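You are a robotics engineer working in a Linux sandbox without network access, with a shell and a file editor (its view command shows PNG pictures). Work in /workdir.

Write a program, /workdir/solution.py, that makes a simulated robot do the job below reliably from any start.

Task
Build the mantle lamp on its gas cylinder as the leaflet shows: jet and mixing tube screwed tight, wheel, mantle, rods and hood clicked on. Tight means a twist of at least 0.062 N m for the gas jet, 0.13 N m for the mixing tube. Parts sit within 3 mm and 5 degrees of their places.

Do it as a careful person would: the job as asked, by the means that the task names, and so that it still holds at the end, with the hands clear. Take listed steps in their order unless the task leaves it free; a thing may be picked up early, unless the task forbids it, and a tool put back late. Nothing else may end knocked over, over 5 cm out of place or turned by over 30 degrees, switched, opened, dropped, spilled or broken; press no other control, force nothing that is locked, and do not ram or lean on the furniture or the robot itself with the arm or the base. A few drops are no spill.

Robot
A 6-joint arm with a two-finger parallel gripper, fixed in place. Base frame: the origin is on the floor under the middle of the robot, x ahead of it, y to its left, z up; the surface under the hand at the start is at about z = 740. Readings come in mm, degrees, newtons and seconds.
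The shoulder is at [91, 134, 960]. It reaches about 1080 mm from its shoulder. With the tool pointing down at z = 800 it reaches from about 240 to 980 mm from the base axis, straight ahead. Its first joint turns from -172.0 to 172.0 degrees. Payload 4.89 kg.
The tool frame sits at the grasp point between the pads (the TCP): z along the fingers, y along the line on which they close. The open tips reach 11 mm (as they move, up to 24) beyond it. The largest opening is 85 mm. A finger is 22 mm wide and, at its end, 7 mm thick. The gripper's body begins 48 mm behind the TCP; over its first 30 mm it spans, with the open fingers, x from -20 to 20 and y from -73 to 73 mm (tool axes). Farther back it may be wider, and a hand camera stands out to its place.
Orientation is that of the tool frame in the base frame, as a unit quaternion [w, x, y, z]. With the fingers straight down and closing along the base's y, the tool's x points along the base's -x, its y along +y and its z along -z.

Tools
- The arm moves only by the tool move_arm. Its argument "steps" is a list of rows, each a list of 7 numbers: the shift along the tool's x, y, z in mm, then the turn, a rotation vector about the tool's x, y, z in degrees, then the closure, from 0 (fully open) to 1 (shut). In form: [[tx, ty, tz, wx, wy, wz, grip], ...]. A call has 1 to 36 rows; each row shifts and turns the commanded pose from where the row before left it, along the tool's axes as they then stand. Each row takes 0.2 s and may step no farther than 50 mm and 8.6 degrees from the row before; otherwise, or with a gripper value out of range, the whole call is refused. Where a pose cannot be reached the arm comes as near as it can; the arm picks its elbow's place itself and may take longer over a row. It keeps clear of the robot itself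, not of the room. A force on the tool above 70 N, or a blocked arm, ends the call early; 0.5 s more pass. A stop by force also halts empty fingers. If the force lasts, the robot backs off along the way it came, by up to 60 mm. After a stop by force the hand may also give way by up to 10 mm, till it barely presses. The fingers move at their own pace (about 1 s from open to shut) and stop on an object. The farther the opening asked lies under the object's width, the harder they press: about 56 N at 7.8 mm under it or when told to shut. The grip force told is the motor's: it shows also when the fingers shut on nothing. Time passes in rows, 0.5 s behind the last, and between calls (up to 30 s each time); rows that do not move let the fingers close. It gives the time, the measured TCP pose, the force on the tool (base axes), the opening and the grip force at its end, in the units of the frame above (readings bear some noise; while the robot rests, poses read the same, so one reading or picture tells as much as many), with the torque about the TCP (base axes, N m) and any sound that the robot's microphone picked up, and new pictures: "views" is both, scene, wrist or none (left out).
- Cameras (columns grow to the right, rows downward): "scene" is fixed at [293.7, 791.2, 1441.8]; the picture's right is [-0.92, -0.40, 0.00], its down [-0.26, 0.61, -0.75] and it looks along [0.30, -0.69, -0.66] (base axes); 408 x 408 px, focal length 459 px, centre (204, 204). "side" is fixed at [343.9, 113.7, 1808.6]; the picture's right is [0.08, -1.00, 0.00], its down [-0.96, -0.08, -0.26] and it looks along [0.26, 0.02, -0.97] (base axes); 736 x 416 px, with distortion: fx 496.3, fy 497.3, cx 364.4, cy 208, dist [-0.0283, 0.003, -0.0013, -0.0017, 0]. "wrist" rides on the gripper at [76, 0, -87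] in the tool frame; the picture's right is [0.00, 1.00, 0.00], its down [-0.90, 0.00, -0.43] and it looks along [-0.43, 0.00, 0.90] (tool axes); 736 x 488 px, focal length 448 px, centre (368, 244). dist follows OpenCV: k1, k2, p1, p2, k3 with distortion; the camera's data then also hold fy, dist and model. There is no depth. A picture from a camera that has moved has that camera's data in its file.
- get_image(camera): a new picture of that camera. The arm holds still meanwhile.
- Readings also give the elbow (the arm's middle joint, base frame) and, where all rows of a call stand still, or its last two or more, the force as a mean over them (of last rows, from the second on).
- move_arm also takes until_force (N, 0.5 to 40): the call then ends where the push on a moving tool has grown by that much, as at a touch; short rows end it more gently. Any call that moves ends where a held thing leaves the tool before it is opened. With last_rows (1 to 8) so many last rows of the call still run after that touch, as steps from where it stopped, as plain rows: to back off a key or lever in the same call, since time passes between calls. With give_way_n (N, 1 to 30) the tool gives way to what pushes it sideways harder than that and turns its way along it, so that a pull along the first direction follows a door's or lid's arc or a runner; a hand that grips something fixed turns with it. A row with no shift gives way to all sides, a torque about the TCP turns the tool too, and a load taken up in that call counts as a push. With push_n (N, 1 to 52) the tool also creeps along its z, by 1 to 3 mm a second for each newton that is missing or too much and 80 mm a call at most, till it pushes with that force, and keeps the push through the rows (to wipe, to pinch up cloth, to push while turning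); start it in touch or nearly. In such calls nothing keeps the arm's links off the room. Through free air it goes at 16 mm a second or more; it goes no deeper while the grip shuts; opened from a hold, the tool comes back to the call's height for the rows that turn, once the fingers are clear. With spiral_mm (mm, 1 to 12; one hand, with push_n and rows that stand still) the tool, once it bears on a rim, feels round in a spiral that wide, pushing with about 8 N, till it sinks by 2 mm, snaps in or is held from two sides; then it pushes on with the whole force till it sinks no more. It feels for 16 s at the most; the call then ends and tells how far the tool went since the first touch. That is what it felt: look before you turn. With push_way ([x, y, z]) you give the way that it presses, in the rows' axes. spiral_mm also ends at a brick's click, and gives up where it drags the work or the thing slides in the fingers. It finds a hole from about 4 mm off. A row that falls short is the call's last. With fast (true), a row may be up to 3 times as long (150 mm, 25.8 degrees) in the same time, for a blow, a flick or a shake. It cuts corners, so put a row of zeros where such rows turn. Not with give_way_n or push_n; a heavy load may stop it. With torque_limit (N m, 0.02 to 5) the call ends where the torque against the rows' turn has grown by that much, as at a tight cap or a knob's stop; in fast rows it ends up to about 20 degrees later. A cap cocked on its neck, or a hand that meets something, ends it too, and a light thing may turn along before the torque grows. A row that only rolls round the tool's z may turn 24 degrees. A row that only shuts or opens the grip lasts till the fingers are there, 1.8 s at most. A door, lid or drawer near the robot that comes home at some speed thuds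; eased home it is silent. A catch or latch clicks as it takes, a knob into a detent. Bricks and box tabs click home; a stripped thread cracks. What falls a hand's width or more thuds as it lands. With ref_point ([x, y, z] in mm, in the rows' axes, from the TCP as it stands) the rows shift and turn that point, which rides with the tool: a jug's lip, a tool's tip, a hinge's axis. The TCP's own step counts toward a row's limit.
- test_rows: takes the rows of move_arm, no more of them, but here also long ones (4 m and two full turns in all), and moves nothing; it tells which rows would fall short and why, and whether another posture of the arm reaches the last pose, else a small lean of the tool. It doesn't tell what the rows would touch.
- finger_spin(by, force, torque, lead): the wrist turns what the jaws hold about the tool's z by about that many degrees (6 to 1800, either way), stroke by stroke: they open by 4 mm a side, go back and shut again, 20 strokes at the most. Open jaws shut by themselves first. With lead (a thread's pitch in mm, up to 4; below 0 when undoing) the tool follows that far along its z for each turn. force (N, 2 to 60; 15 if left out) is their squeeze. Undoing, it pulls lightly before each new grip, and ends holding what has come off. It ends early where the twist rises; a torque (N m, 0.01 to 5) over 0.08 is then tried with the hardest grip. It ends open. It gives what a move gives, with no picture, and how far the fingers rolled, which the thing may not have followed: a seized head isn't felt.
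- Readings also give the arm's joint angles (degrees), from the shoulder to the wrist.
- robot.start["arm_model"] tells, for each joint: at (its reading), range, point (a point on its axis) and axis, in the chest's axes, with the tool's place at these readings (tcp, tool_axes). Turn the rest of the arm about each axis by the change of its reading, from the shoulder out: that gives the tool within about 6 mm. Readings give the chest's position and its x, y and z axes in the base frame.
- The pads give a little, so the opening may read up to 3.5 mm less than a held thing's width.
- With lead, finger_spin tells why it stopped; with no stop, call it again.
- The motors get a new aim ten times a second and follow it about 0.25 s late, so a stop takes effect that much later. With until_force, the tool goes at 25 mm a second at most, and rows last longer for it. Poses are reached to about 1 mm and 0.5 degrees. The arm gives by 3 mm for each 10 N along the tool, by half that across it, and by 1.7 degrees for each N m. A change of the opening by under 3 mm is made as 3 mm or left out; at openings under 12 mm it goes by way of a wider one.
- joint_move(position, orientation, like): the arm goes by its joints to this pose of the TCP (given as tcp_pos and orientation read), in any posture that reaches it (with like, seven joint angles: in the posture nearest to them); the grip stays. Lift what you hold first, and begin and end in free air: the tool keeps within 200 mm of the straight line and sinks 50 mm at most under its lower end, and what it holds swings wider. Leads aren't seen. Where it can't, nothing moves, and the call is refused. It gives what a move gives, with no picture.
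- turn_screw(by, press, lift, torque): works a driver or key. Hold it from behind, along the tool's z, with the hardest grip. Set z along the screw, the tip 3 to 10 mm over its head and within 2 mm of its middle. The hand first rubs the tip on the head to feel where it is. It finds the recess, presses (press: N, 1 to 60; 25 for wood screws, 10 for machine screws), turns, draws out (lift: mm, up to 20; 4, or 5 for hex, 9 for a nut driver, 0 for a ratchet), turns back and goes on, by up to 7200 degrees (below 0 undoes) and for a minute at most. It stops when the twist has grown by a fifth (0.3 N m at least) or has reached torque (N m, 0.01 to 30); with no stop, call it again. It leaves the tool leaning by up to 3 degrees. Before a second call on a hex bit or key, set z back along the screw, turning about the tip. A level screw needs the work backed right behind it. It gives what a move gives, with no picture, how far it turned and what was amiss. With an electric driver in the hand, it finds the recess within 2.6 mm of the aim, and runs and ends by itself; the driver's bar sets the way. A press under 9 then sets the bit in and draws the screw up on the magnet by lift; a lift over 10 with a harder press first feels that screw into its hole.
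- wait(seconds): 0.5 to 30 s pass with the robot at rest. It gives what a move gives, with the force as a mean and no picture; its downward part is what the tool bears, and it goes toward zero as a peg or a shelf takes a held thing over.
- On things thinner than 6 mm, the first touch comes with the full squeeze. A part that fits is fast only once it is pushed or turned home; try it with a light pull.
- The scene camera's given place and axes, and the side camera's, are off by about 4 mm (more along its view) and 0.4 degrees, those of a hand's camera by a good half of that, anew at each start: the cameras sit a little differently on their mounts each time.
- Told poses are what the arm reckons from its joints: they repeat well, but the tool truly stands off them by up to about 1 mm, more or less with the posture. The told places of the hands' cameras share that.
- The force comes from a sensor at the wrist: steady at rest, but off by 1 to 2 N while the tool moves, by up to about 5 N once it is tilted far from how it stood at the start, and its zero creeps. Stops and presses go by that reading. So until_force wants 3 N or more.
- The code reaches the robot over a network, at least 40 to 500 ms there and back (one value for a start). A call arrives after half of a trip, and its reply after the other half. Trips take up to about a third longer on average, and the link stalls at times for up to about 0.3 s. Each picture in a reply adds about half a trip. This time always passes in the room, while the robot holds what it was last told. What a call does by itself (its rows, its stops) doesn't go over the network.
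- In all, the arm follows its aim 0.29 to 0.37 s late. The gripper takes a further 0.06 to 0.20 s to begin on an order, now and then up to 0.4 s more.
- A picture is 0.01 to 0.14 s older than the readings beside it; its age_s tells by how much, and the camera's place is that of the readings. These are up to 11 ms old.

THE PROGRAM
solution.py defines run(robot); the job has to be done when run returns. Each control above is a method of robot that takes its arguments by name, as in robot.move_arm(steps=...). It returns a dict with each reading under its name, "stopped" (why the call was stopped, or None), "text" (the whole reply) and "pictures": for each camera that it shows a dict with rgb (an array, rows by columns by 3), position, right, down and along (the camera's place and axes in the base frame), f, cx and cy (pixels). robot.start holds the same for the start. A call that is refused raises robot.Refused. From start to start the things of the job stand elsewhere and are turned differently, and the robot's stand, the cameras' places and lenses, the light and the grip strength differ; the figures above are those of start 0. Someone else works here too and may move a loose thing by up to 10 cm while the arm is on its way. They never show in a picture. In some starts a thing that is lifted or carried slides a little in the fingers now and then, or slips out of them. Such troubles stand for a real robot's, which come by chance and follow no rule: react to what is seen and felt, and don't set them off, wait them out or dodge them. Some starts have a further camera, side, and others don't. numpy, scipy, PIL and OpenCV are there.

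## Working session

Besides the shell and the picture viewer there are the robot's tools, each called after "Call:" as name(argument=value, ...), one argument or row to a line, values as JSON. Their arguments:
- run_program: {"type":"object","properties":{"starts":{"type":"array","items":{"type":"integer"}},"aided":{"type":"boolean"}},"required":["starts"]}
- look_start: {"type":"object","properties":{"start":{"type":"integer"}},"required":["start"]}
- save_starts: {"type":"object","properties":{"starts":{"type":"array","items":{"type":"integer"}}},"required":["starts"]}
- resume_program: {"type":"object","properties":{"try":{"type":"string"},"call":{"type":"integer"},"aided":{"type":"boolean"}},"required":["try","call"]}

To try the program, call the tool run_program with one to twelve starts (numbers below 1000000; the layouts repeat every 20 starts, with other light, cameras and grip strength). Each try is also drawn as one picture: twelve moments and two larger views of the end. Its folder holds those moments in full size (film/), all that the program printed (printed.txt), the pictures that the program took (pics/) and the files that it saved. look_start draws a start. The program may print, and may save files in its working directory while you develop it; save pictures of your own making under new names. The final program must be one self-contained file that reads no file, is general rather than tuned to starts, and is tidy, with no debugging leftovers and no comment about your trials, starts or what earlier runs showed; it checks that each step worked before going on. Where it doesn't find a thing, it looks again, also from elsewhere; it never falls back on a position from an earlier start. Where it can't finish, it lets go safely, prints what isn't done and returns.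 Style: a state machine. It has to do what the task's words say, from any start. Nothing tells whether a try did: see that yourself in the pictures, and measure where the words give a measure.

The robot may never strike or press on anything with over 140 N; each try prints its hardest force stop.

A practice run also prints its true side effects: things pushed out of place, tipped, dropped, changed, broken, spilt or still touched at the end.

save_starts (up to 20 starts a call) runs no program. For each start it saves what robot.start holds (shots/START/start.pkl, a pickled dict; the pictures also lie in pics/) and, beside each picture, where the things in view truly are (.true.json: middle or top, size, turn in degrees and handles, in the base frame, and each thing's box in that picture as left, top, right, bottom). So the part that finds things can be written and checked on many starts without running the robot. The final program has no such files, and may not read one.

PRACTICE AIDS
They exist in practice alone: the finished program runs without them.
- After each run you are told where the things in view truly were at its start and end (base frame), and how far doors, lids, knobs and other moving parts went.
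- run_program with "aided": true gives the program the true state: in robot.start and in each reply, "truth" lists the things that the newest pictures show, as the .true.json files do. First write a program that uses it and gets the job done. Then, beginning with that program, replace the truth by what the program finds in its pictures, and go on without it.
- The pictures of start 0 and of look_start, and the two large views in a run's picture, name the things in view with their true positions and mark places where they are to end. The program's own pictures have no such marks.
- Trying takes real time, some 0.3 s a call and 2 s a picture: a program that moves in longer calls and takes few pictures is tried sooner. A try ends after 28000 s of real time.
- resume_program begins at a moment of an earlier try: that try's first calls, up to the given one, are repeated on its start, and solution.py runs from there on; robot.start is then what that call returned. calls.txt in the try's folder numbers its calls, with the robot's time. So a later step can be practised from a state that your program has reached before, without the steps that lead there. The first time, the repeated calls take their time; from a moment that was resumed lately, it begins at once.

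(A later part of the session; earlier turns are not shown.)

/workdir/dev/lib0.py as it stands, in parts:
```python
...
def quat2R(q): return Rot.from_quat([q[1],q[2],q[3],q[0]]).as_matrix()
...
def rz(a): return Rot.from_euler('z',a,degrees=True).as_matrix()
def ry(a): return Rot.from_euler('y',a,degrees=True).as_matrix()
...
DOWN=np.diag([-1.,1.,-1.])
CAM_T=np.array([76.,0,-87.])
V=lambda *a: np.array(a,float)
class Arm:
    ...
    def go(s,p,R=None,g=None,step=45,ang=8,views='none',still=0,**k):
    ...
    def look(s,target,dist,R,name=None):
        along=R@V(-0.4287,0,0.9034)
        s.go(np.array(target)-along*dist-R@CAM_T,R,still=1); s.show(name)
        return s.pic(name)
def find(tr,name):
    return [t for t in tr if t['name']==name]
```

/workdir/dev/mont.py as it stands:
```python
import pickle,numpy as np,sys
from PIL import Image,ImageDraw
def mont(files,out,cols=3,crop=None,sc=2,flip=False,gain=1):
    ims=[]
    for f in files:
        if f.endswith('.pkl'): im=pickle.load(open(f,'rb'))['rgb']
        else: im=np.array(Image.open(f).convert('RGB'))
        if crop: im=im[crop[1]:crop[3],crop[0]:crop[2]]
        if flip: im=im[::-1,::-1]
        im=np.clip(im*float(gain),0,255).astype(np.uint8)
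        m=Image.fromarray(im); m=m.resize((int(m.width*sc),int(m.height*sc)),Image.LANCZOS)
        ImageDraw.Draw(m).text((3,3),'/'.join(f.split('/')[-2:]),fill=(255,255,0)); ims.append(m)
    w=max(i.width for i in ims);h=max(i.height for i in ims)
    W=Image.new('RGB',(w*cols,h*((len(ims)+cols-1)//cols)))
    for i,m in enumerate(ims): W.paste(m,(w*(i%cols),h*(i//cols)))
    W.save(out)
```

View /workdir/view/a.png

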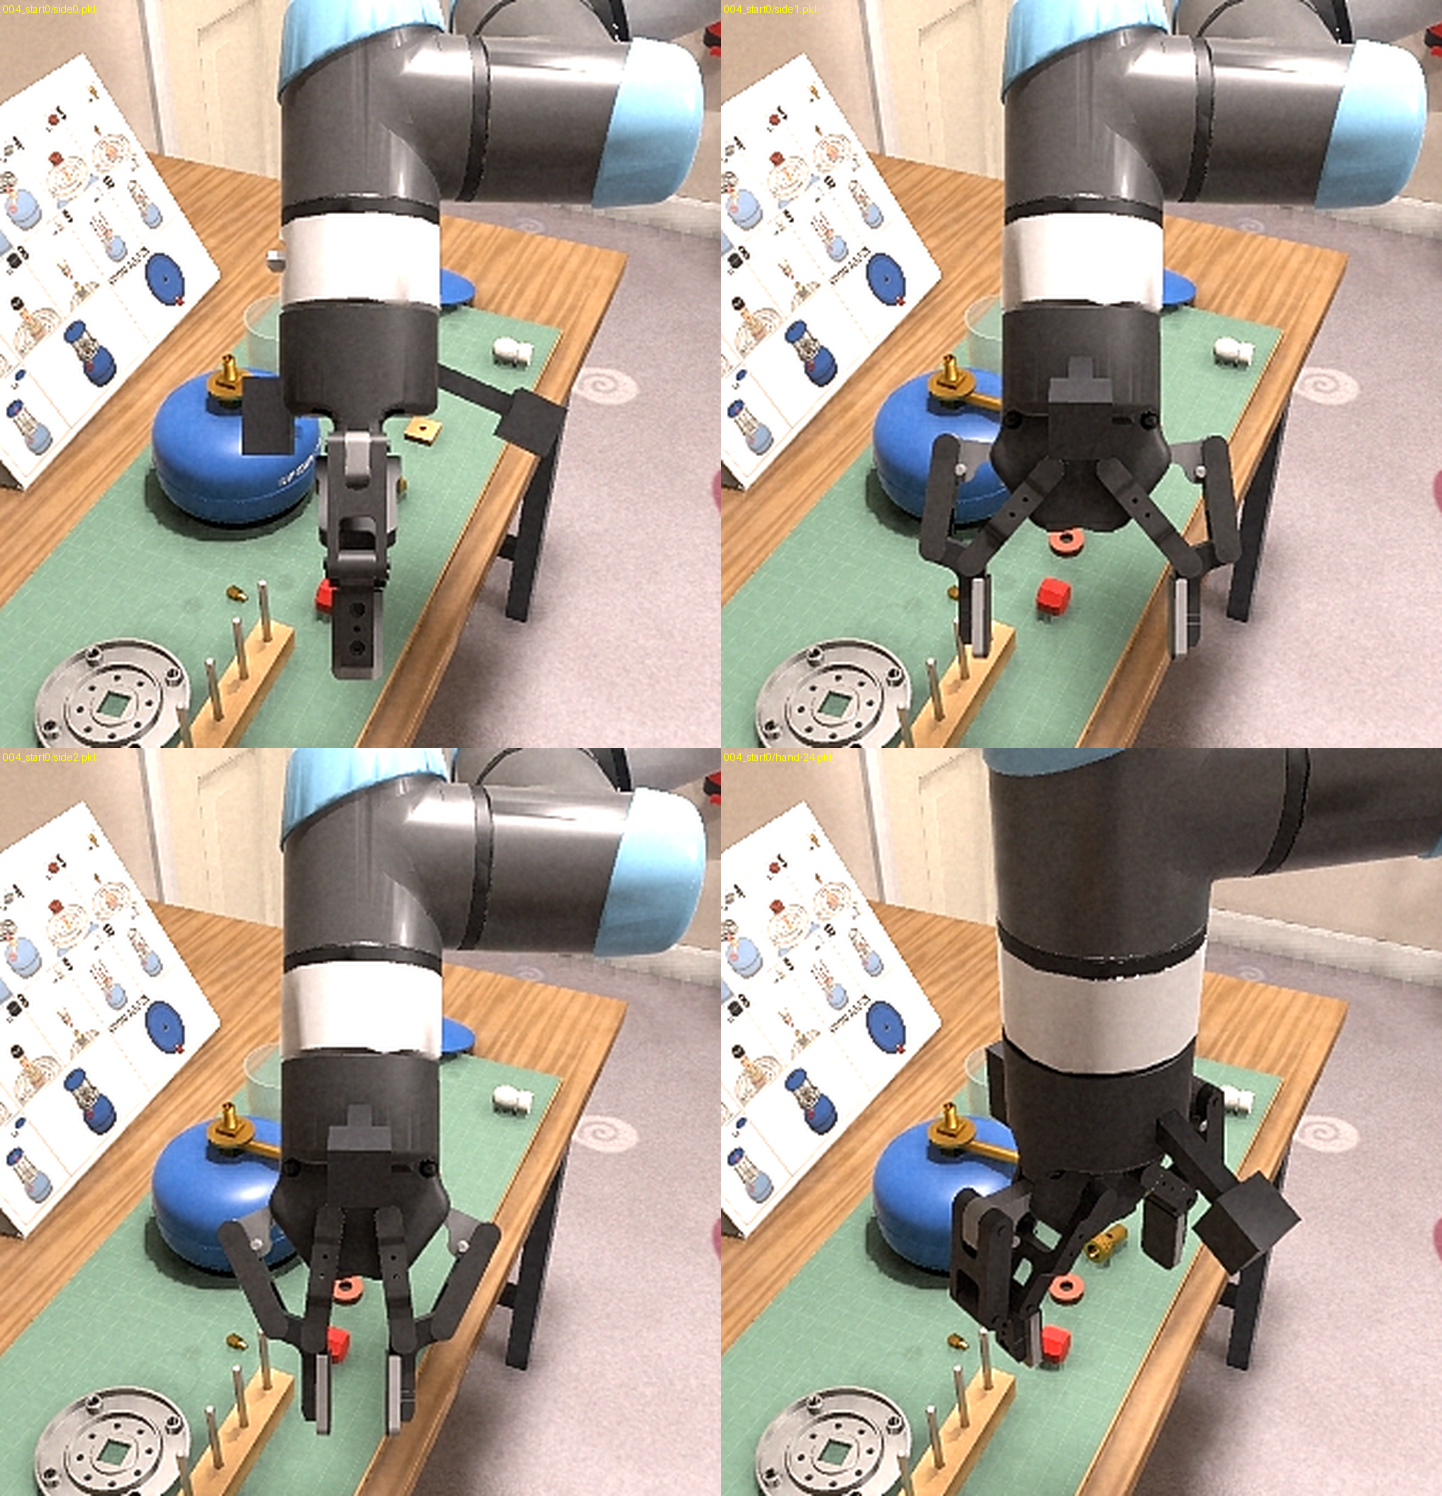

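View /workdir/view/b.png

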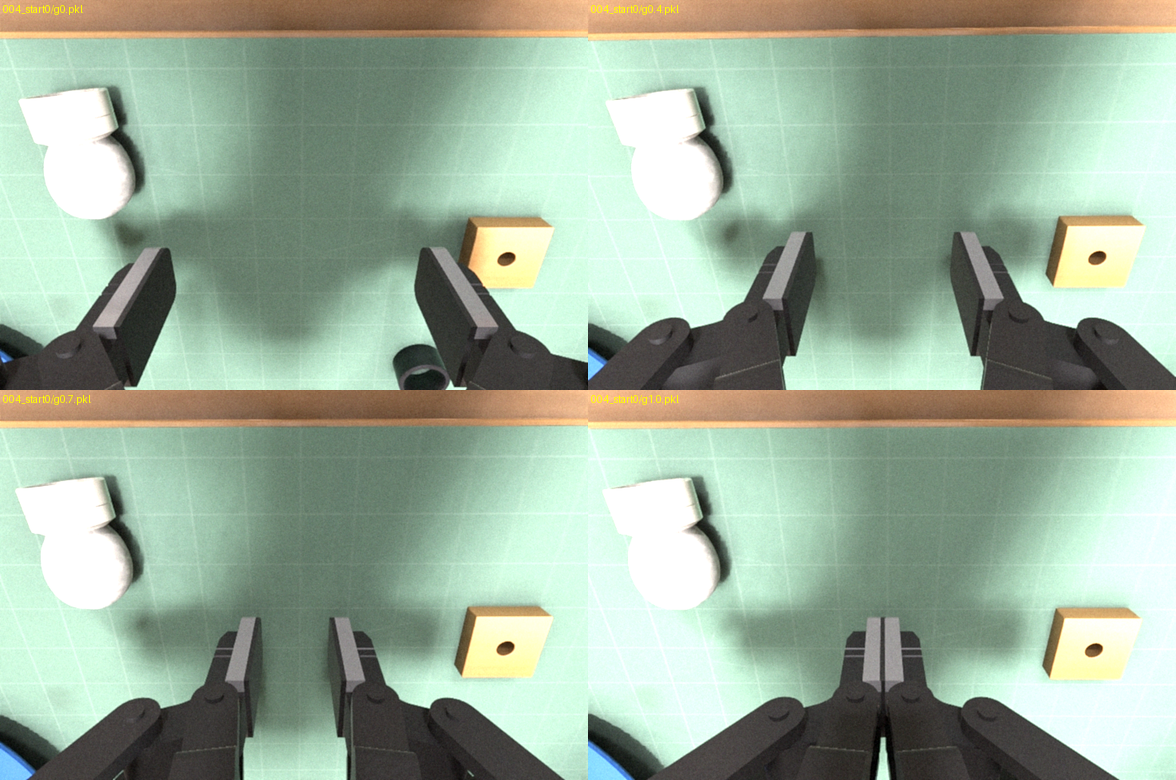

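```bash
cd /workdir/dev; python3 -c "
from lib0 import *
import glob
T=[];Rs=[]
for f in glob.glob('../runs/00[23]_start0/*.pkl'):
    P=pickle.load(open(f,'rb')); R=quat2R(P['ori']); C=np.c_[P['right'],P['down'],P['along']]
    T.append(R.T@(P['position']-V(*P['tcp']))); Rs.append(R.T@C)
print(np.mean(T,0),np.std(T,0)); print(np.mean(Rs,0).round(4))
for s in range(20):
    d=pickle.load(open(f'../shots/{s}/start.pkl','rb')); P=d['pictures']['wrist']; R=quat2R(d['orientation'])
    print(s,(R.T@(P['position']-V(*d['tcp_pos']))).round(1),(R.T@P['along']).round(3),P['f'],P['cx'],P['cy'],P.get('dist'),[ (c,round(p['f']),p.get('model')) for c,p in d['pictures'].items() if c!='wrist'], d['pictures']['scene']['position'])
"; cat > grid.py <<'E'
import pickle,sys,numpy as np
from PIL import Image,ImageDraw
def zoom(f,box,sc,out,gain=1,step=10):
    im=pickle.load(open(f,'rb'))['rgb'] if f.endswith('pkl') else np.array(Image.open(f).convert('RGB'))
    im=np.clip(im[box[1]:box[3],box[0]:box[2]]*float(gain),0,255).astype(np.uint8)
    m=Image.fromarray(im).resize((im.shape[1]*sc,im.shape[0]*sc),Image.BICUBIC); d=ImageDraw.Draw(m)
    for x in range(-(-box[0]//step)*step,box[2],step): d.line([((x-box[0])*sc,0),((x-box[0])*sc,6)],fill=(255,0,255)); d.text(((x-box[0])*sc+1,6),str(x),fill=(255,255,255))
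    for y in range(-(-box[1]//step)*step,box[3],step): d.line([(0,(y-box[1])*sc),(6,(y-box[1])*sc)],fill=(255,0,255)); d.text((8,(y-box[1])*sc-4),str(y),fill=(255,255,255))
    m.save(out); return m
E
```

```text
[ 75.6080317    0.49235047 -87.1138845 ] [0.36848861 0.51016325 0.27023177]
[[ 7.000e-04 -9.031e-01 -4.295e-01]
 [ 1.000e+00  7.000e-04  2.000e-04]
 [ 2.000e-04 -4.295e-01  9.031e-01]]
0 [ 75.4   0.6 -87.4] [-0.429 -0.001  0.903] 447.8 368.0 244.0 None [('scene', 459, None), ('side', 496, 'radial')] [ 293.7  791.2 1441.8]
1 [ 76.6  -0.5 -87.2] [-0.429  0.     0.903] 447.8 368.0 244.0 None [('scene', 502, None), ('side', 534, 'radial')] [ 287.9  634.  1644.5]
2 [ 76.3   0.7 -87. ] [-0.432  0.     0.902] 447.8 368.0 244.0 None [('scene', 456, None), ('side', 546, 'radial')] [ 381.6  752.  1697.4]
3 [ 75.1  -0.2 -87.2] [-0.43   0.     0.903] 447.8 368.0 244.0 None [('scene', 475, None), ('side', 534, 'radial')] [ 370.3 1134.2 1154.2]
4 [ 75.4  -0.4 -87.3] [-0.43   0.001  0.903] 447.8 368.0 244.0 None [('scene', 482, None), ('side', 509, 'radial')] [ 333.   688.8 1619.3]
5 [ 76.3  -0.7 -87.2] [-0.431  0.     0.902] 447.8 368.0 244.0 None [('scene', 493, None), ('side', 546, 'radial')] [ 372.   592.  1566.5]
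6 [ 76.5  -0.1 -87.4] [-0.43   0.002  0.903] 447.8 368.0 244.0 None [('scene', 352, None), ('side', 478, 'radial')] [ 322.6 -364.6 1533.5]
7 [ 76.    1.  -87.3] [-0.432  0.001  0.902] 447.8 368.0 244.0 None [('scene', 499, None), ('side', 493, 'radial')] [ 224.6  607.7 1582. ]
8 [ 75.6   0.8 -87. ] [-0.431 -0.002  0.902] 447.8 368.0 244.0 None [('scene', 478, None), ('side', 506, 'radial')] [ 348.5  775.5 1576.4]
9 [ 75.3   1.  -87.2] [-0.432  0.     0.902] 447.8 368.0 244.0 None [('scene', 560, None), ('side', 491, 'radial')] [  83.8  607.1 1882.7]
10 [ 75.1   0.1 -87.2] [-0.43  -0.     0.903] 447.8 368.0 244.0 None [('scene', 458, None), ('side', 546, 'radial')] [ 323.   596.7 1703. ]
11 [ 75.9  -0.4 -87.3] [-0.43   0.     0.903] 447.8 368.0 244.0 None [('scene', 487, None), ('side', 513, 'radial')] [ 418.7  664.1 1602.1]
12 [ 76.   -0.6 -87.1] [-0.43  -0.001  0.903] 447.8 368.0 244.0 None [('scene', 437, None), ('side', 516, 'radial')] [ 308.9 -305.3 1681.5]
13 [ 75.4   1.2 -87.3] [-0.431 -0.002  0.902] 447.8 368.0 244.0 None [('scene', 451, None), ('side', 498, 'radial')] [  98.3  594.  1600.8]
14 [ 75.1  -0.1 -87. ] [-0.431 -0.     0.902] 447.8 368.0 244.0 None [('scene', 368, None), ('side', 546, 'radial')] [ 199.3 -512.8 1438.3]
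15 [ 74.8  -0.3 -87.4] [-0.429 -0.001  0.903] 447.8 368.0 244.0 None [('scene', 474, None), ('side', 472, 'radial')] [ 280.5  841.6 1460.8]
16 [ 74.8   0.3 -87.2] [-0.429  0.002  0.903] 447.8 368.0 244.0 None [('scene', 393, None), ('side', 506, 'radial')] [ 518.6 -339.1 1645.9]
17 [ 76.4  -1.  -87.3] [-0.43  -0.001  0.903] 447.8 368.0 244.0 None [('scene', 403, None), ('side', 477, 'radial')] [ 695.1 -532.9 1594.5]
18 [ 76.1   0.5 -87.4] [-0.429 -0.001  0.903] 447.8 368.0 244.0 None [('scene', 492, None), ('side', 458, 'radial')] [ 201.3  689.9 1455.1]
19 [ 75.5   1.  -87.2] [-0.432 -0.     0.902] 447.8 368.0 244.0 None [('scene', 480, None), ('side', 535, 'radial')] [ 202.2  568.4 1480.1]
```

```bash
cd /workdir/dev; python3 -c "
from lib0 import *
import glob
np.set_printoptions(suppress=True,linewidth=200)
M=np.array([[0,-0.9031,-0.4295],[1,0,0],[0,-0.4295,0.9031]])
for f in sorted(glob.glob('../runs/00[23]_start0/*.pkl'))+sorted(glob.glob('../runs/004_start0/g*.pkl')):
    P=pickle.load(open(f,'rb')); R=quat2R(P['ori']); C=np.c_[P['right'],P['down'],P['along']]
    Rc=C@M.T
    print(f[-12:],V(*P['tcp']).round(0),(P['position']-V(*P['tcp'])-Rc@V(75.8,0,-87.2)).round(1),np.degrees(Rot.from_matrix(Rc@R.T).as_rotvec()).round(2))
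"
```

```text
rt0/leaf.pkl [ 770.   96. 1042.] [ 0.2  0.6 -0.3] [ 0.01 -0.08 -0.01]
t0/leaf0.pkl [ 988.  227. 1018.] [0.3 0.8 0.1] [-0.01 -0.07 -0.01]
t0/leaf1.pkl [ 987.   97. 1018.] [0.2 0.5 0.2] [ 0.01 -0.   -0.03]
t0/leaf2.pkl [ 988.  -33. 1018.] [0.2 0.8 0.1] [ 0.02  0.03 -0.01]
t0/leaf3.pkl [940. -33. 954.] [0.3 0.9 0.1] [-0.1   0.08 -0.01]
t0/leaf4.pkl [941.  97. 953.] [0.3 0.8 0.1] [ 0.08 -0.    0.12]
t0/leaf5.pkl [941. 227. 954.] [0.2 0.7 0.1] [0.06 0.01 0.13]
0/block0.pkl [562.  20. 817.] [ 0.1  0.8 -0.2] [-0.07  0.1   0.02]
rt0/cyl0.pkl [694. 170. 947.] [ 0.1  0.7 -0. ] [-0.1  -0.01  0.05]
rt0/cyl1.pkl [679. 170. 954.] [ 0.2  0.9 -0.1] [-0.01  0.    0.11]
rt0/cyl2.pkl [610. 169. 920.] [0.  0.9 0.2] [-0.05  0.13  0.02]
rt0/cyl3.pkl [649. 106. 931.] [0.1 1.1 0.5] [-0.01  0.07  0.07]
t0/dish0.pkl [684. 443. 837.] [-0.2  0.9 -0.1] [-0.03  0.03  0.04]
t0/dish1.pkl [654. 463. 830.] [-0.3  0.4  0.3] [-0.04  0.03  0.1 ]
0/glass0.pkl [649.  23. 903.] [0.  0.7 0.2] [-0.04 -0.01  0.09]
t0/hood0.pkl [ 640. -228.  850.] [-0.1  0.8 -0.1] [-0.06  0.    0.  ]
t0/hood1.pkl [ 645. -326.  824.] [-0.   1.1  0.2] [0.03 0.04 0.04]
rt0/jet0.pkl [637. 305. 812.] [ 0.3  0.8 -0.2] [-0.06  0.11  0.04]
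/mantle0.pkl [ 511. -123.  822.] [0.2 0.6 0.2] [-0.07 -0.04  0.02]
/mantle1.pkl [ 470. -135.  821.] [ 0.2  0.7 -0.3] [ 0.03 -0.    0.15]
t0/rods0.pkl [473. 410. 866.] [ 0.3  0.7 -0.2] [-0.01  0.05 -0.  ]
/sleeve0.pkl [627.  11. 814.] [ 0.4  0.9 -0.3] [-0.05  0.11  0.02]
t0/tube0.pkl [554. 141. 820.] [0.2 0.9 0.1] [-0.02 -0.06 -0.06]
t0/tube1.pkl [555. 165. 844.] [-0.4  0.3  0.5] [-0.04  0.13  0.04]
t0/tube2.pkl [537. 118. 825.] [0.3 0.6 0. ] [0.05 0.05 0.12]
0/wheel0.pkl [536. 279. 823.] [ 0.4  0.7 -0.1] [-0.12 -0.08  0.11]
0/wheel1.pkl [568. 316. 853.] [ 0.2  0.8 -0.2] [-0.07  0.21  0.12]
t0/g0.18.pkl [540. -50. 790.] [ 0.1  0.9 -0.3] [-0.1   0.01  0.04]
rt0/g0.4.pkl [540. -50. 790.] [ 0.1  0.5 -0. ] [-0.07  0.09  0.13]
rt0/g0.6.pkl [540. -50. 790.] [ 0.   0.7 -0.5] [-0.05  0.05  0.05]
rt0/g0.7.pkl [540. -50. 790.] [-0.1  0.7 -0.1] [-0.04  0.05  0.05]
t0/g0.85.pkl [540. -50. 790.] [-0.2  0.8  0.1] [-0.03  0.06  0.05]
tart0/g0.pkl [540. -50. 790.] [ 0.1  0.7 -0.1] [-0.09  0.04  0.04]
rt0/g1.0.pkl [540. -49. 789.] [-0.1  0.7 -0.1] [0.05 0.08 0.05]
```

```bash
cd /workdir/dev; cat > fit0.py <<'E'
import numpy as np, cv2, pickle
from scipy.spatial.transform import Rotation as Rot
from scipy.optimize import least_squares
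from scipy.ndimage import map_coordinates
from PIL import Image
np.set_printoptions(suppress=True,linewidth=200,precision=2)
V=lambda *a: np.array(a,float)
CAM_AT=V(75.8,0,-87.2); CAM_AXES=np.array([[0,-0.9031,-0.4295],[1,0,0],[0,-0.4295,0.9031]])
def rv(v): return Rot.from_rotvec(v,degrees=True).as_matrix()
class View:
    def __init__(s,P):
        s.rgb=P['rgb']; s.f=P['f']; s.c=V(P['cx'],P['cy'])-0.5
        s.R=np.c_[P['right'],P['down'],P['along']]@CAM_AXES.T; s.p=P['position']-s.R@CAM_AT
        s.im=cv2.GaussianBlur(s.rgb.astype(np.float32),(0,0),0.6)
    def proj(s,X,m):
        Q=((X-s.p)@s.R-CAM_AT-m[:3])@(CAM_AXES@rv(m[3:6]))
        return Q[...,:2]/Q[...,2:]*s.f+s.c
def load(f): return View(pickle.load(open(f,'rb')))
def lathe(prof,n=64,ph=0):
    a=np.arange(n)*2*np.pi/n+ph
    return np.concatenate([np.c_[r*np.cos(a),r*np.sin(a),np.full(n,z)] for r,z in prof])
def outline(v,pieces,m,hide,step=3):
    uv=[v.proj(P,m).astype(np.float32) for P in pieces]
    idx=[cv2.convexHull(u,returnPoints=False,clockwise=False)[:,0] for u in uv]
    off=np.cumsum([0]+[len(p) for p in pieces]); out=[]
    for k,(u,h) in enumerate(zip(uv,idx)):
        if hide[k] is None: continue
        a=u[h]; b=np.roll(a,-1,0); L=np.linalg.norm(b-a,axis=1); cs=np.r_[0,np.cumsum(L)]
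        s=np.arange(0.5,cs[-1],step); e=np.searchsorted(cs,s,side='right')-1; t=(s-cs[e])/L[e]
        p=a[e]+(b-a)[e]*t[:,None]; d=(b-a)[e]/L[e,None]; n=np.c_[d[:,1],-d[:,0]]
        ok=(p[:,0]>8)&(p[:,0]<727)&(p[:,1]>8)&(p[:,1]<479)
        ok&=~((p[:,1]>285)&(abs(p[:,0]-368)>145))
        for j in hide[k]:
            if j==k: continue
            A=uv[j][idx[j]]; D=np.roll(A,-1,0)-A; N=np.c_[D[:,1],-D[:,0]]/np.linalg.norm(D,axis=1)[:,None]
            ok&=((p@N.T-(A*N).sum(1)).max(1)>1.5)
        out.append(np.c_[off[k]+h[e],off[k]+np.roll(h,-1)[e],t,n][ok])
    return np.concatenate(out)
def pts(X,o):
    return X[o[:,0].astype(int)]*(1-o[:,2:3])+X[o[:,1].astype(int)]*o[:,2:3]
def edges(v,p,n,reach):
    s=np.arange(-reach-1,reach+1.01,0.5); q=p[:,None]+n[:,None]*s[None,:,None]
    t=np.c_[-n[:,1],n[:,0]]
    pr=sum(cv2.remap(v.im,(q[...,0]+k*t[:,:1]).astype(np.float32),(q[...,1]+k*t[:,1:]).astype(np.float32),cv2.INTER_CUBIC) for k in(-1,0,1))/3
    d=pr[:,2:]-pr[:,:-2]; lum=d.mean(2,keepdims=True)
    g=np.sqrt(((d-lum)**2).sum(2)*4+lum[...,0]**2*0.7); s=s[1:-1]
    i=np.argmax((g*np.exp(-0.5*(s/(reach*1.2))**2))[:,1:-1],1)+1; r=np.arange(len(p))
    a,b,c=g[r,i-1],g[r,i],g[r,i+1]; ok=(b>=a)&(b>=c)&(b>4)
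    return s[i]+0.25*(a-c)/np.minimum(a-2*b+c,-1e-6),ok
def fit(views,build,x,sig,hide,reach=(8,5,3,2,2),draw=None):
    x0=x=np.array(x,float); sig=np.array(sig,float)
    for rc in reach:
        M=[]; pc=build(x[6:]); X=np.concatenate(pc)
        for v in views:
            o=outline(v,pc,x[:6],hide); p=v.proj(pts(X,o),x[:6]); d,ok=edges(v,p,o[:,3:],rc)
            M.append((o[ok],(p+o[:,3:]*d[:,None])[ok]))
        def res(x):
            X=np.concatenate(build(x[6:]))
            return np.concatenate([((v.proj(pts(X,o),x[:6])-q)*o[:,3:]).sum(1) for v,(o,q) in zip(views,M)]+[(x-x0)/sig])
        r=least_squares(res,x,loss='cauchy',f_scale=max(0.4,rc/4),max_nfev=15); x=r.x
    e=r.fun[:-len(x)]; print('n',len(e),'med',np.median(abs(e)).round(2),'in1',np.mean(abs(e)<1).round(2))
    if draw:
        ims=[]; pc=build(x[6:]); X=np.concatenate(pc)
        for v in views:
            p=v.proj(pts(X,outline(v,pc,x[:6],hide)),x[:6]); lo=np.maximum(p.min(0)-8,0).astype(int); hi=(p.max(0)+8).astype(int)
            sc=480/max(hi-lo); im=cv2.resize(v.rgb[lo[1]:hi[1],lo[0]:hi[0]],None,fx=sc,fy=sc,interpolation=cv2.INTER_CUBIC)
            for u in (p-lo+0.5)*sc-0.5: cv2.circle(im,(int(round(u[0])),int(round(u[1]))),1,(255,0,255),-1)
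            W=np.zeros((482,482,3),np.uint8); W[:im.shape[0],:im.shape[1]]=im; ims.append(W)
        while len(ims)%3: ims.append(ims[0]*0)
        Image.fromarray(np.vstack([np.hstack(ims[i:i+3]) for i in range(0,len(ims),3)])).save(draw)
    return x
E
cat > e4.py <<'E'
def run(robot):
    a=Arm(robot)
    tr=robot.start['truth']
    c=lambda n: V(*find(tr,n)[0]['centre'])
    def shot(t,dist,yaw,tilt,name,hi=980):
        R=rz(yaw)@ry(-tilt)@DOWN
        along=R@V(-0.4287,0,0.9034)
        p=np.array(t)-along*dist-R@CAM_T
        a.go([a.p[0],a.p[1],max(a.p[2],hi)])
        a.go([p[0],p[1],max(p[2],hi)],R)
        a.look(t,dist,R,name)
    cyl=V(690,170,880)
    for i,(yaw,tilt,d) in enumerate([(0,0,170),(0,-25,290),(-90,0,170),(-160,0,170),(-160,20,260),(-90,35,200),(0,35,200),(90,35,200),(90,0,170),(150,0,170),(90,20,300),(0,20,300)]):
        shot(cyl,d,yaw,tilt,f'cyl{i}',hi=990)
    for n,y0 in (('lamp dish',0),('gas jet',0),('valve wheel',0),('spacer ring',0),('mixing tube',0),('air sleeve',0),('lamp mantle',0),('lamp hood',0)):
        for i,(yaw,tilt) in enumerate([(-70,0),(0,20),(70,0)]):
            shot(c(n),200 if n in('lamp dish','lamp hood') or yaw else 180,yaw,tilt,n.split()[-1]+str(i),hi=900 if i else 960) if n in ('lamp dish','lamp hood','lamp mantle') else shot(c(n),270 if yaw else 180,yaw,tilt,n.split()[-1]+str(i),hi=940)
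    for i,yaw in enumerate((60,0,-60)):
        shot(c('lamp glass')+V(0,0,20),240,yaw,0,f'glass{i}')
    for i,yaw in enumerate((-50,0,50)):
        shot(V(565,410,800),240,yaw,15,f'rods{i}')
    a.go([a.p[0],a.p[1],1000])
E
cat lib0.py e4.py > ../solution.py
```

```text
(no output)
```

Call:
run_program(
  starts=[0],
  aided=true,
)

```text
start 0: the program ran to its end; ended at 221 s after 169 calls; force stops 0; side effects: none; picture: runs/005_start0/film.png
truly, at the start (base frame, mm): lamp dish middle [654.0, 443.0, 758.0], turned -82.0 degrees; spacer ring middle [559.0, 209.0, 756.0], turned 46.0 degrees; air sleeve middle [620.0, 11.0, 757.0], turned -18.0 degrees; lamp glass middle [712.0, 23.0, 799.0], turned 158.0 degrees; valve wheel middle [539.0, 280.0, 765.0], turned -90.0 degrees; gas jet middle [620.0, 305.0, 756.0], turned 81.0 degrees; mixing tube middle [546.0, 142.0, 763.0], turned -161.0 degrees; lamp mantle middle [504.0, -123.0, 765.0], turned 109.0 degrees; guard rod middle [565.0, 470.0, 799.0], turned -90.0 degrees; guard rod middle [565.0, 430.0, 799.0], turned -90.0 degrees; guard rod middle [565.0, 390.0, 799.0], turned -90.0 degrees; guard rod middle [565.0, 350.0, 799.0], turned -90.0 degrees; lamp hood middle [646.0, -228.0, 767.0], turned 90.0 degrees; gas cylinder middle [689.0, 170.0, 826.0], turned -90.0 degrees; mantle lamp board middle [635.0, 170.0, 758.0], turned -90.0 degrees
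truly, at the end (base frame, mm): lamp dish middle [654.0, 443.0, 758.0], turned -82.0 degrees; spacer ring middle [559.0, 209.0, 756.0], turned 46.0 degrees; lamp glass middle [712.0, 23.0, 799.0], turned 158.0 degrees; valve wheel middle [537.0, 335.0, 765.0], turned -96.0 degrees; gas jet middle [620.0, 305.0, 756.0], turned 81.0 degrees; mixing tube middle [546.0, 142.0, 763.0], turned -161.0 degrees; lamp mantle middle [504.0, -123.0, 765.0], turned 109.0 degrees; guard rod middle [565.0, 470.0, 799.0], turned -90.0 degrees; guard rod middle [565.0, 430.0, 799.0], turned -90.0 degrees; guard rod middle [565.0, 390.0, 799.0], turned -90.0 degrees; guard rod middle [565.0, 350.0, 799.0], turned -90.0 degrees; lamp hood middle [646.0, -228.0, 767.0], turned 90.0 degrees; gas cylinder middle [689.0, 170.0, 826.0], turned -90.0 degrees; mantle lamp board middle [635.0, 170.0, 758.0], turned -90.0 degrees
3] w 85.1 0.0 q [-16.0, 19.2, 0.0, 130.6, 169.0, 84.7, -15.1] None
sleeve2 t 156.1 p [607.7, -28.3, 914.0] err [ 1.3 -1.9  0.1] rerr [0.09 0.07 0.05] F [-0.1, 0.3, 0.0] M [-0.06, -0.02, 0.02] w 85.1 0.2 q [-17.1, 14.3, 0.0, 109.1, 123.3, 90.0, -87.1] None
mantle0 t 163.1 p [502.1, -115.5, 858.8] err [ 1.4 -1.7  0.1] rerr [0.04 0.25 0.11] F [0.5, 0.5, 0.2] M [-0.09, 0.07, 0.02] w 85.1 0.0 q [-31.7, 8.5, 0.0, 127.0, 135.2, 90.1, 38.3] None
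mantle1 t 168.1 p [478.4, -124.7, 835.7] err [ 1.4 -1.7  0. ] rerr [-0.04 -0.04  0.23] F [0.6, 0.2, -0.3] M [-0.02, 0.07, 0.02] w 85.1 0.2 q [-42.4, 6.7, 0.0, 145.0, 166.7, 76.6, -40.8] None
mantle2 t 173.2 p [502.3, -134.0, 858.8] err [ 1.6 -1.8  0.1] rerr [0.22 0.29 0.37] F [-0.2, 0.8, 0.7] M [-0.11, -0.03, 0.02] w 85.1 0.1 q [-33.7, 9.1, 0.0, 126.1, 135.0, 90.0, -104.2] None
hood0 t 180.4 p [644.8, -220.0, 860.8] err [ 2.1 -1.2  0.1] rerr [ 0.03 -0.16  0.27] F [0.2, 0.8, -0.1] M [-0.11, 0.02, 0.02] w 85.1 0.1 q [-33.0, 27.4, 0.0, 99.3, 126.8, 89.9, 36.7] None
hood1 t 185.4 p [606.2, -229.5, 851.4] err [ 1.4 -1.5 -0.3] rerr [0.07 0.3  0.25] F [0.4, 0.0, 0.2] M [0.01, 0.06, 0.02] w 85.1 0.2 q [-41.3, 21.4, 0.0, 119.1, 155.3, 77.0, -39.8] None
hood2 t 190.3 p [644.3, -239.0, 860.9] err [ 1.6 -1.8  0.2] rerr [0.22 0.29 0.21] F [-0.2, 0.7, -0.1] M [-0.1, -0.02, 0.02] w 85.1 0.2 q [-34.5, 28.3, 0.0, 97.8, 125.8, 90.0, -104.7] None
glass0 t 196.5 p [699.6, -1.9, 949.2] err [ 1.  -1.6  0.4] rerr [0.1  0.06 0.16] F [0.0, 0.7, 0.0] M [-0.1, -0.01, 0.02] w 85.1 0.1 q [-12.3, 23.2, 0.0, 90.8, 113.9, 90.0, -72.4] None
glass1 t 200.9 p [685.9, 22.0, 948.9] err [ 0.8 -1.   0.1] rerr [-0.11  0.    0.34] F [0.3, 0.8, 0.1] M [-0.12, 0.05, 0.03] w 85.1 0.1 q [-10.3, 21.5, 0.0, 93.3, 114.8, 90.1, -10.7] None
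glass2 t 205.2 p [699.2, 45.1, 948.8] err [ 0.6 -1.2 -0. ] rerr [-0.06 -0.1   0.41] F [-0.2, 0.4, 0.0] M [-0.06, -0.03, 0.03] w 85.1 0.0 q [-8.0, 23.3, 0.0, 90.7, 114.2, 90.1, 51.6] None
rods0 t 210.4 p [524.7, 453.1, 919.7] err [-2.  -2.5  1.3] rerr [-0.    0.06  0.38] F [0.4, 0.6, 0.2] M [-0.08, 0.06, 0.01] w 85.1 0.1 q [37.9, 27.5, 0.0, 90.5, 118.8, 105.0, 87.5] None
rods1 t 214.9 p [503.9, 408.3, 918.8] err [-1.5 -1.7  0.4] rerr [ 0.07 -0.06  0.36] F [0.6, 0.3, -0.3] M [-0.03, 0.09, 0.0] w 85.1 0.1 q [33.0, 17.8, 0.0, 108.9, 139.4, 98.0, 31.8] None
rods2 t 219.5 p [525.6, 362.2, 918.9] err [-1.1 -2.2  0.5] rerr [-0.01 -0.1   0.23] F [0.3, 0.0, 0.1] M [0.01, 0.05, 0.02] w 85.1 0.1 q [21.8, 14.4, 0.0, 113.7, 141.4, 83.0, -27.7] None
```

```bash
cd /workdir/dev; cat > g1.py <<'E'
from fit0 import *
d='../runs/005_start0/'
vs=[load(d+f'cyl{i}.pkl') for i in range(12)]
X90=rv([0,-90,0])
def build(x):
    cx,cy,yaw,zt,rs,rf,zf0,zf1,zs,rt,lt,rp,lp,rp2,lp2,ch=x
    R=rv([0,0,yaw]); c=V(cx,cy,0)
    P=[lathe([(rs,zf1),(rs,zt-ch),(rs-ch,zt)],32),lathe([(rf,zf0),(rf,zf1)]),
       lathe([(rt,25),(rt,lt)],32)@X90.T+V(0,0,zs),lathe([(rp,lt-2),(rp,lp2),(rp2,lp)],32)@X90.T+V(0,0,zs),
       lathe([(15,850),(15,zf0)],16), lathe([(14,zf1),(14,zf1+4)],16),lathe([(9,0),(9,27)],16)@X90.T+V(0,0,zs)]
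    return [p@R.T+c for p in P]
x0=[0]*6+[690,170,0,901,6,22,870,874,862,6,70,4,82,2.5,78,0.5]
hide=[[1,5],[0,2,4,5],[0,1,3,4,6],[0,1,2],None,None,None]
x=fit(vs,build,x0,[3]*3+[0.5]*3+[10]*16,hide,(12,8,5,3,2,2),draw='../view/a.png')
print(x[:6]); print(dict(zip('cx,cy,yaw,zt,rs,rf,zf0,zf1,zs,rt,lt,rp,lp,rp2,lp2,ch'.split(','),x[6:].round(2).tolist())))
E
time python3 g1.py
```

```text
n 1253 med 0.24 in1 0.97
[ 2.11  0.01 -3.72 -0.26 -0.21  0.16]
{'cx': 689.21, 'cy': 171.98, 'yaw': -0.04, 'zt': 900.96, 'rs': 5.68, 'rf': 22.19, 'zf0': 872.47, 'zf1': 872.49, 'zs': 860.91, 'rt': 6.26, 'lt': 70.15, 'rp': 3.47, 'lp': 82.11, 'rp2': 2.5, 'lp2': 79.3, 'ch': 1.25}
real	0m1.878s
user	0m2.580s
sys	0m0.151s
```

View /workdir/view/a.png

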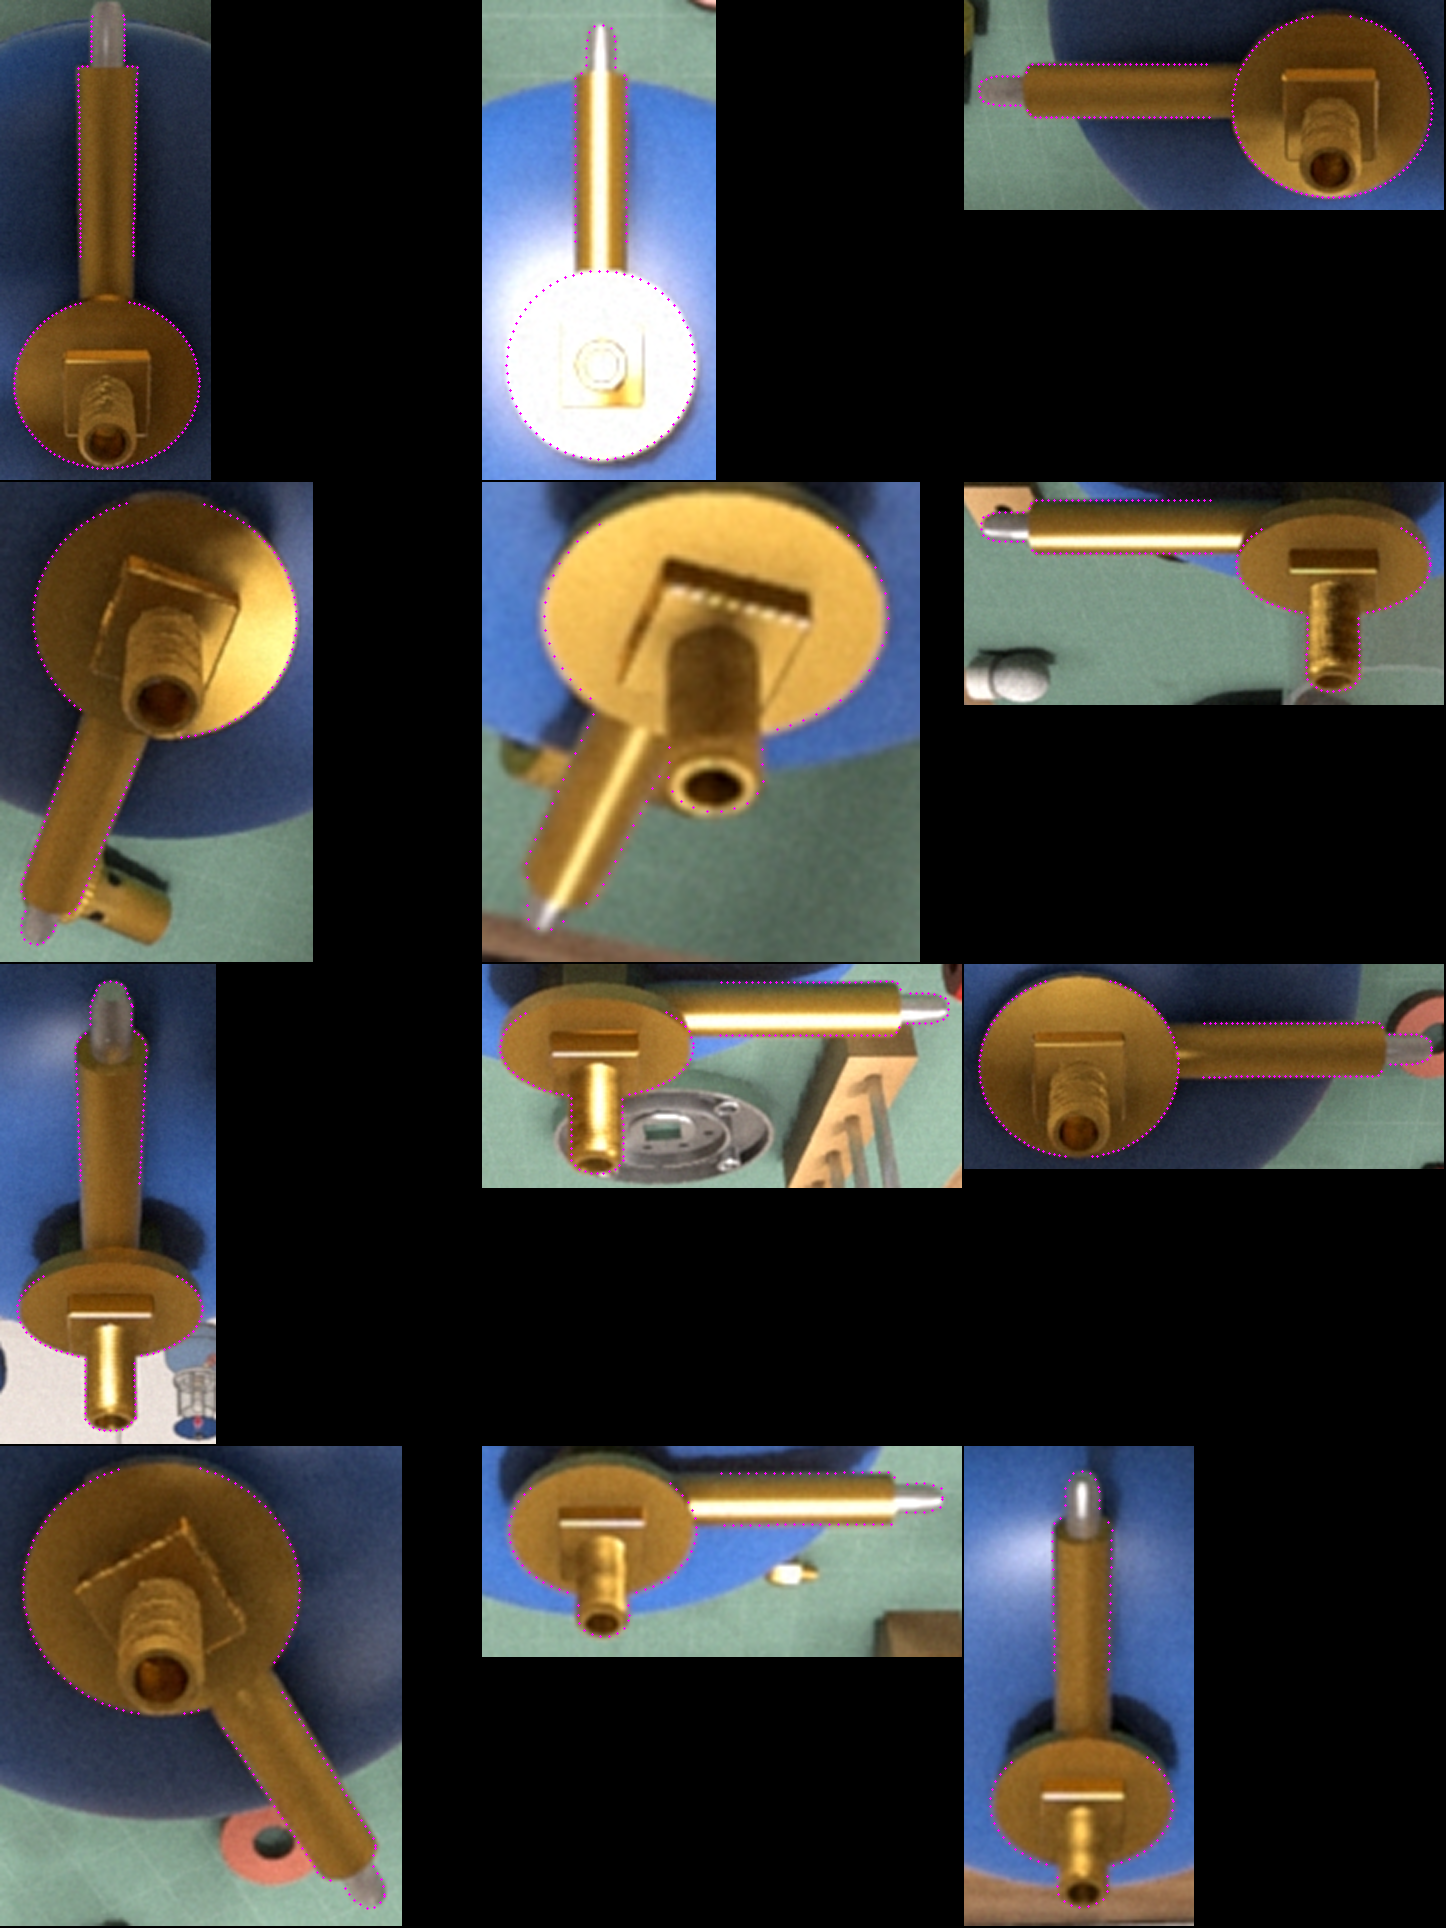

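```bash
cd /workdir/dev; cat > g2.py <<'E'
from fit0 import *
import sys
d='../runs/005_start0/'; d3='../runs/003_start0/'
M=[2.11,0.01,-3.72,-0.26,-0.21,0.16]
def pose(P,x):
    R=rv([0,0,x[3]])@rv([0,x[4],0]); return [p@R.T+x[:3] for p in P]
def go(name,files,shape,names,x0,p0,hide,reach=(8,5,3,2,2),psig=[5]*5):
    vs=[load(f+'.pkl') for f in files]
    x=fit(vs,lambda x:pose(shape(*x[5:]),x),M+list(p0)+list(x0),[0.01]*3+[0.001]*3+list(psig)+[3]*len(x0),hide,reach,draw=f'../view/f_{name}.png')
    print(name,x[6:11],dict(zip(names.split(),x[11:].round(2).tolist())))
if __name__=='__main__':
  go('jet',[d+'jet0',d+'jet1',d+'jet2',d3+'jet0'],lambda rs,ls,lh,rt,L:[lathe([(rs-.5,-10),(rs,-9.5),(rs,ls-10)],24),lathe([(5.77,ls-10),(5.77,lh-10),(rt,L-10)],6,np.pi/6)],'rs ls lh rt L',[3,8,17,2.5,20],[619,307,756,-9,90],[[1],[0]])
  go('tube',[d+'tube0',d+'tube1',d+'tube2',d3+'tube0',d3+'tube2'],lambda rk,lk,rt,ch,L:[lathe([(rk,-22),(rk,lk-22)],48),lathe([(rt,lk-22),(rt,L-22-1.5),(rt-ch,L-22)],32)],'rk lk rt ch L',[13,14,9,1,44],[545,144,763,-251,-98+196],[[1],[0]]) if 0 else None
  go('tube',[d+'tube0',d+'tube1',d+'tube2',d3+'tube0',d3+'tube2'],lambda rk,lk,rt,ch,L:[lathe([(rk,-22),(rk,lk-22)],48),lathe([(rt,lk-22),(rt,L-22-1.5),(rt-ch,L-22)],32)],'rk lk rt ch L',[13,14,9,1,44],[545,144,763,-105,98],[[1],[0]],(12,8,5,3,2))
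  def man(rc,lc,rb,zb,hb):
    a=np.linspace(-1.2,1.57,14); return [lathe([(rc,-21.5),(rc,lc-21.5)],48),lathe(list(zip(rb*np.cos(a),zb-21.5+hb*np.sin(a))),32)]
  go('mantle',[d+'mantle0',d+'mantle1',d+'mantle2',d3+'mantle0',d3+'mantle1'],man,'rc lc rb zb hb',[13,14,14,28,15],[503,-121,765,5,87],[[1],[0]],(12,8,5,3,2))
  go('ring',[d+'ring0',d+'ring1',d+'ring2'],lambda r,h,ri:[lathe([(r,-5),(r,h-5)],48),lathe([(ri,h-5)],32)],'r h ri',[16,10,6.5],[558,211,756,0,0],[[],[]],psig=[5,5,5,.01,.01])
  go('sleeve',[d+'sleeve0',d+'sleeve1',d+'sleeve2',d3+'sleeve0'],lambda r,h,ri:[lathe([(r,-6.5),(r,h-6.5)],48),lathe([(ri,h-6.5)],32)],'r h ri',[12.5,13,10],[619,13,757.5,0,0],[[],None],psig=[5,5,5,.01,.01])
  go('wheel',[d3+'wheel0',d3+'wheel1',d3+'cyl3'],lambda r,L,c0,c1:[lathe([(r-c0,-11),(r,-11+c0),(r,L-11-c1),(r-c1,L-11)],8,np.pi/8)],'r L c0 c1',[15.7,22,2,2],[538,282,765.5,0,90],[[]])
  go('hood',[d+'hood0',d+'hood1',d+'hood2',d3+'hood0',d3+'hood1'],lambda r,z0,r1,z1,rk,zk,ck:[lathe([(r,z0-20),(r1,z1-20),(12,2)],96),lathe([(rk,3),(rk,zk-20-ck),(rk-ck,zk-20)],32)],'r z0 r1 z1 rk zk ck',[62,8,40,17,10,40,2],[645,-226,767,-90,13],[[1],[]],(14,8,5,3,2))
E
time python3 g2.py; python3 -c "
from mont import *
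ims=[Image.open(f'../view/f_{n}.png').crop((0,0,1446,482)).resize((868,289)) for n in 'jet tube mantle ring sleeve wheel hood'.split()]
W=Image.new('RGB',(868*2,289*4))
for i,m in enumerate(ims): W.paste(m,(868*(i%2),289*(i//2)))
W.save('../view/a.png')"
```

```text
n 70 med 0.33 in1 0.83
jet [619.   306.13 758.31  -7.64  97.9 ] {'rs': 2.55, 'ls': 7.96, 'lh': 14.78, 'rt': 4.01, 'L': 18.94}
n 340 med 0.26 in1 0.93
tube [ 545.92  142.7   762.27 -105.29   98.31] {'rk': 12.84, 'lk': 12.87, 'rt': 8.94, 'ch': 1.09, 'L': 43.69}
n 433 med 0.27 in1 0.96
mantle [ 504.07 -121.62  764.75    5.58   86.62] {'rc': 12.44, 'lc': 13.17, 'rb': 13.76, 'zb': 27.88, 'hb': 16.02}
n 221 med 0.13 in1 1.0
ring [558.03 210.83 756.24  -0.     0.  ] {'r': 15.86, 'h': 9.53, 'ri': 6.26}
n 205 med 0.21 in1 0.99
sleeve [619.54  13.11 757.79  -0.     0.  ] {'r': 12.23, 'h': 12.32, 'ri': 10.0}
n 153 med 0.14 in1 0.97
wheel [537.89 281.77 765.26   0.2   90.35] {'r': 15.52, 'L': 22.34, 'c0': 2.66, 'c1': 2.47}
n 1150 med 0.23 in1 0.97
hood [ 645.96 -226.17  769.4   -90.17   12.67] {'r': 62.24, 'z0': 7.32, 'r1': 40.0, 'z1': 17.0, 'rk': 9.74, 'zk': 37.65, 'ck': 1.34}
real	0m3.769s
user	0m4.261s
sys	0m0.080s
```

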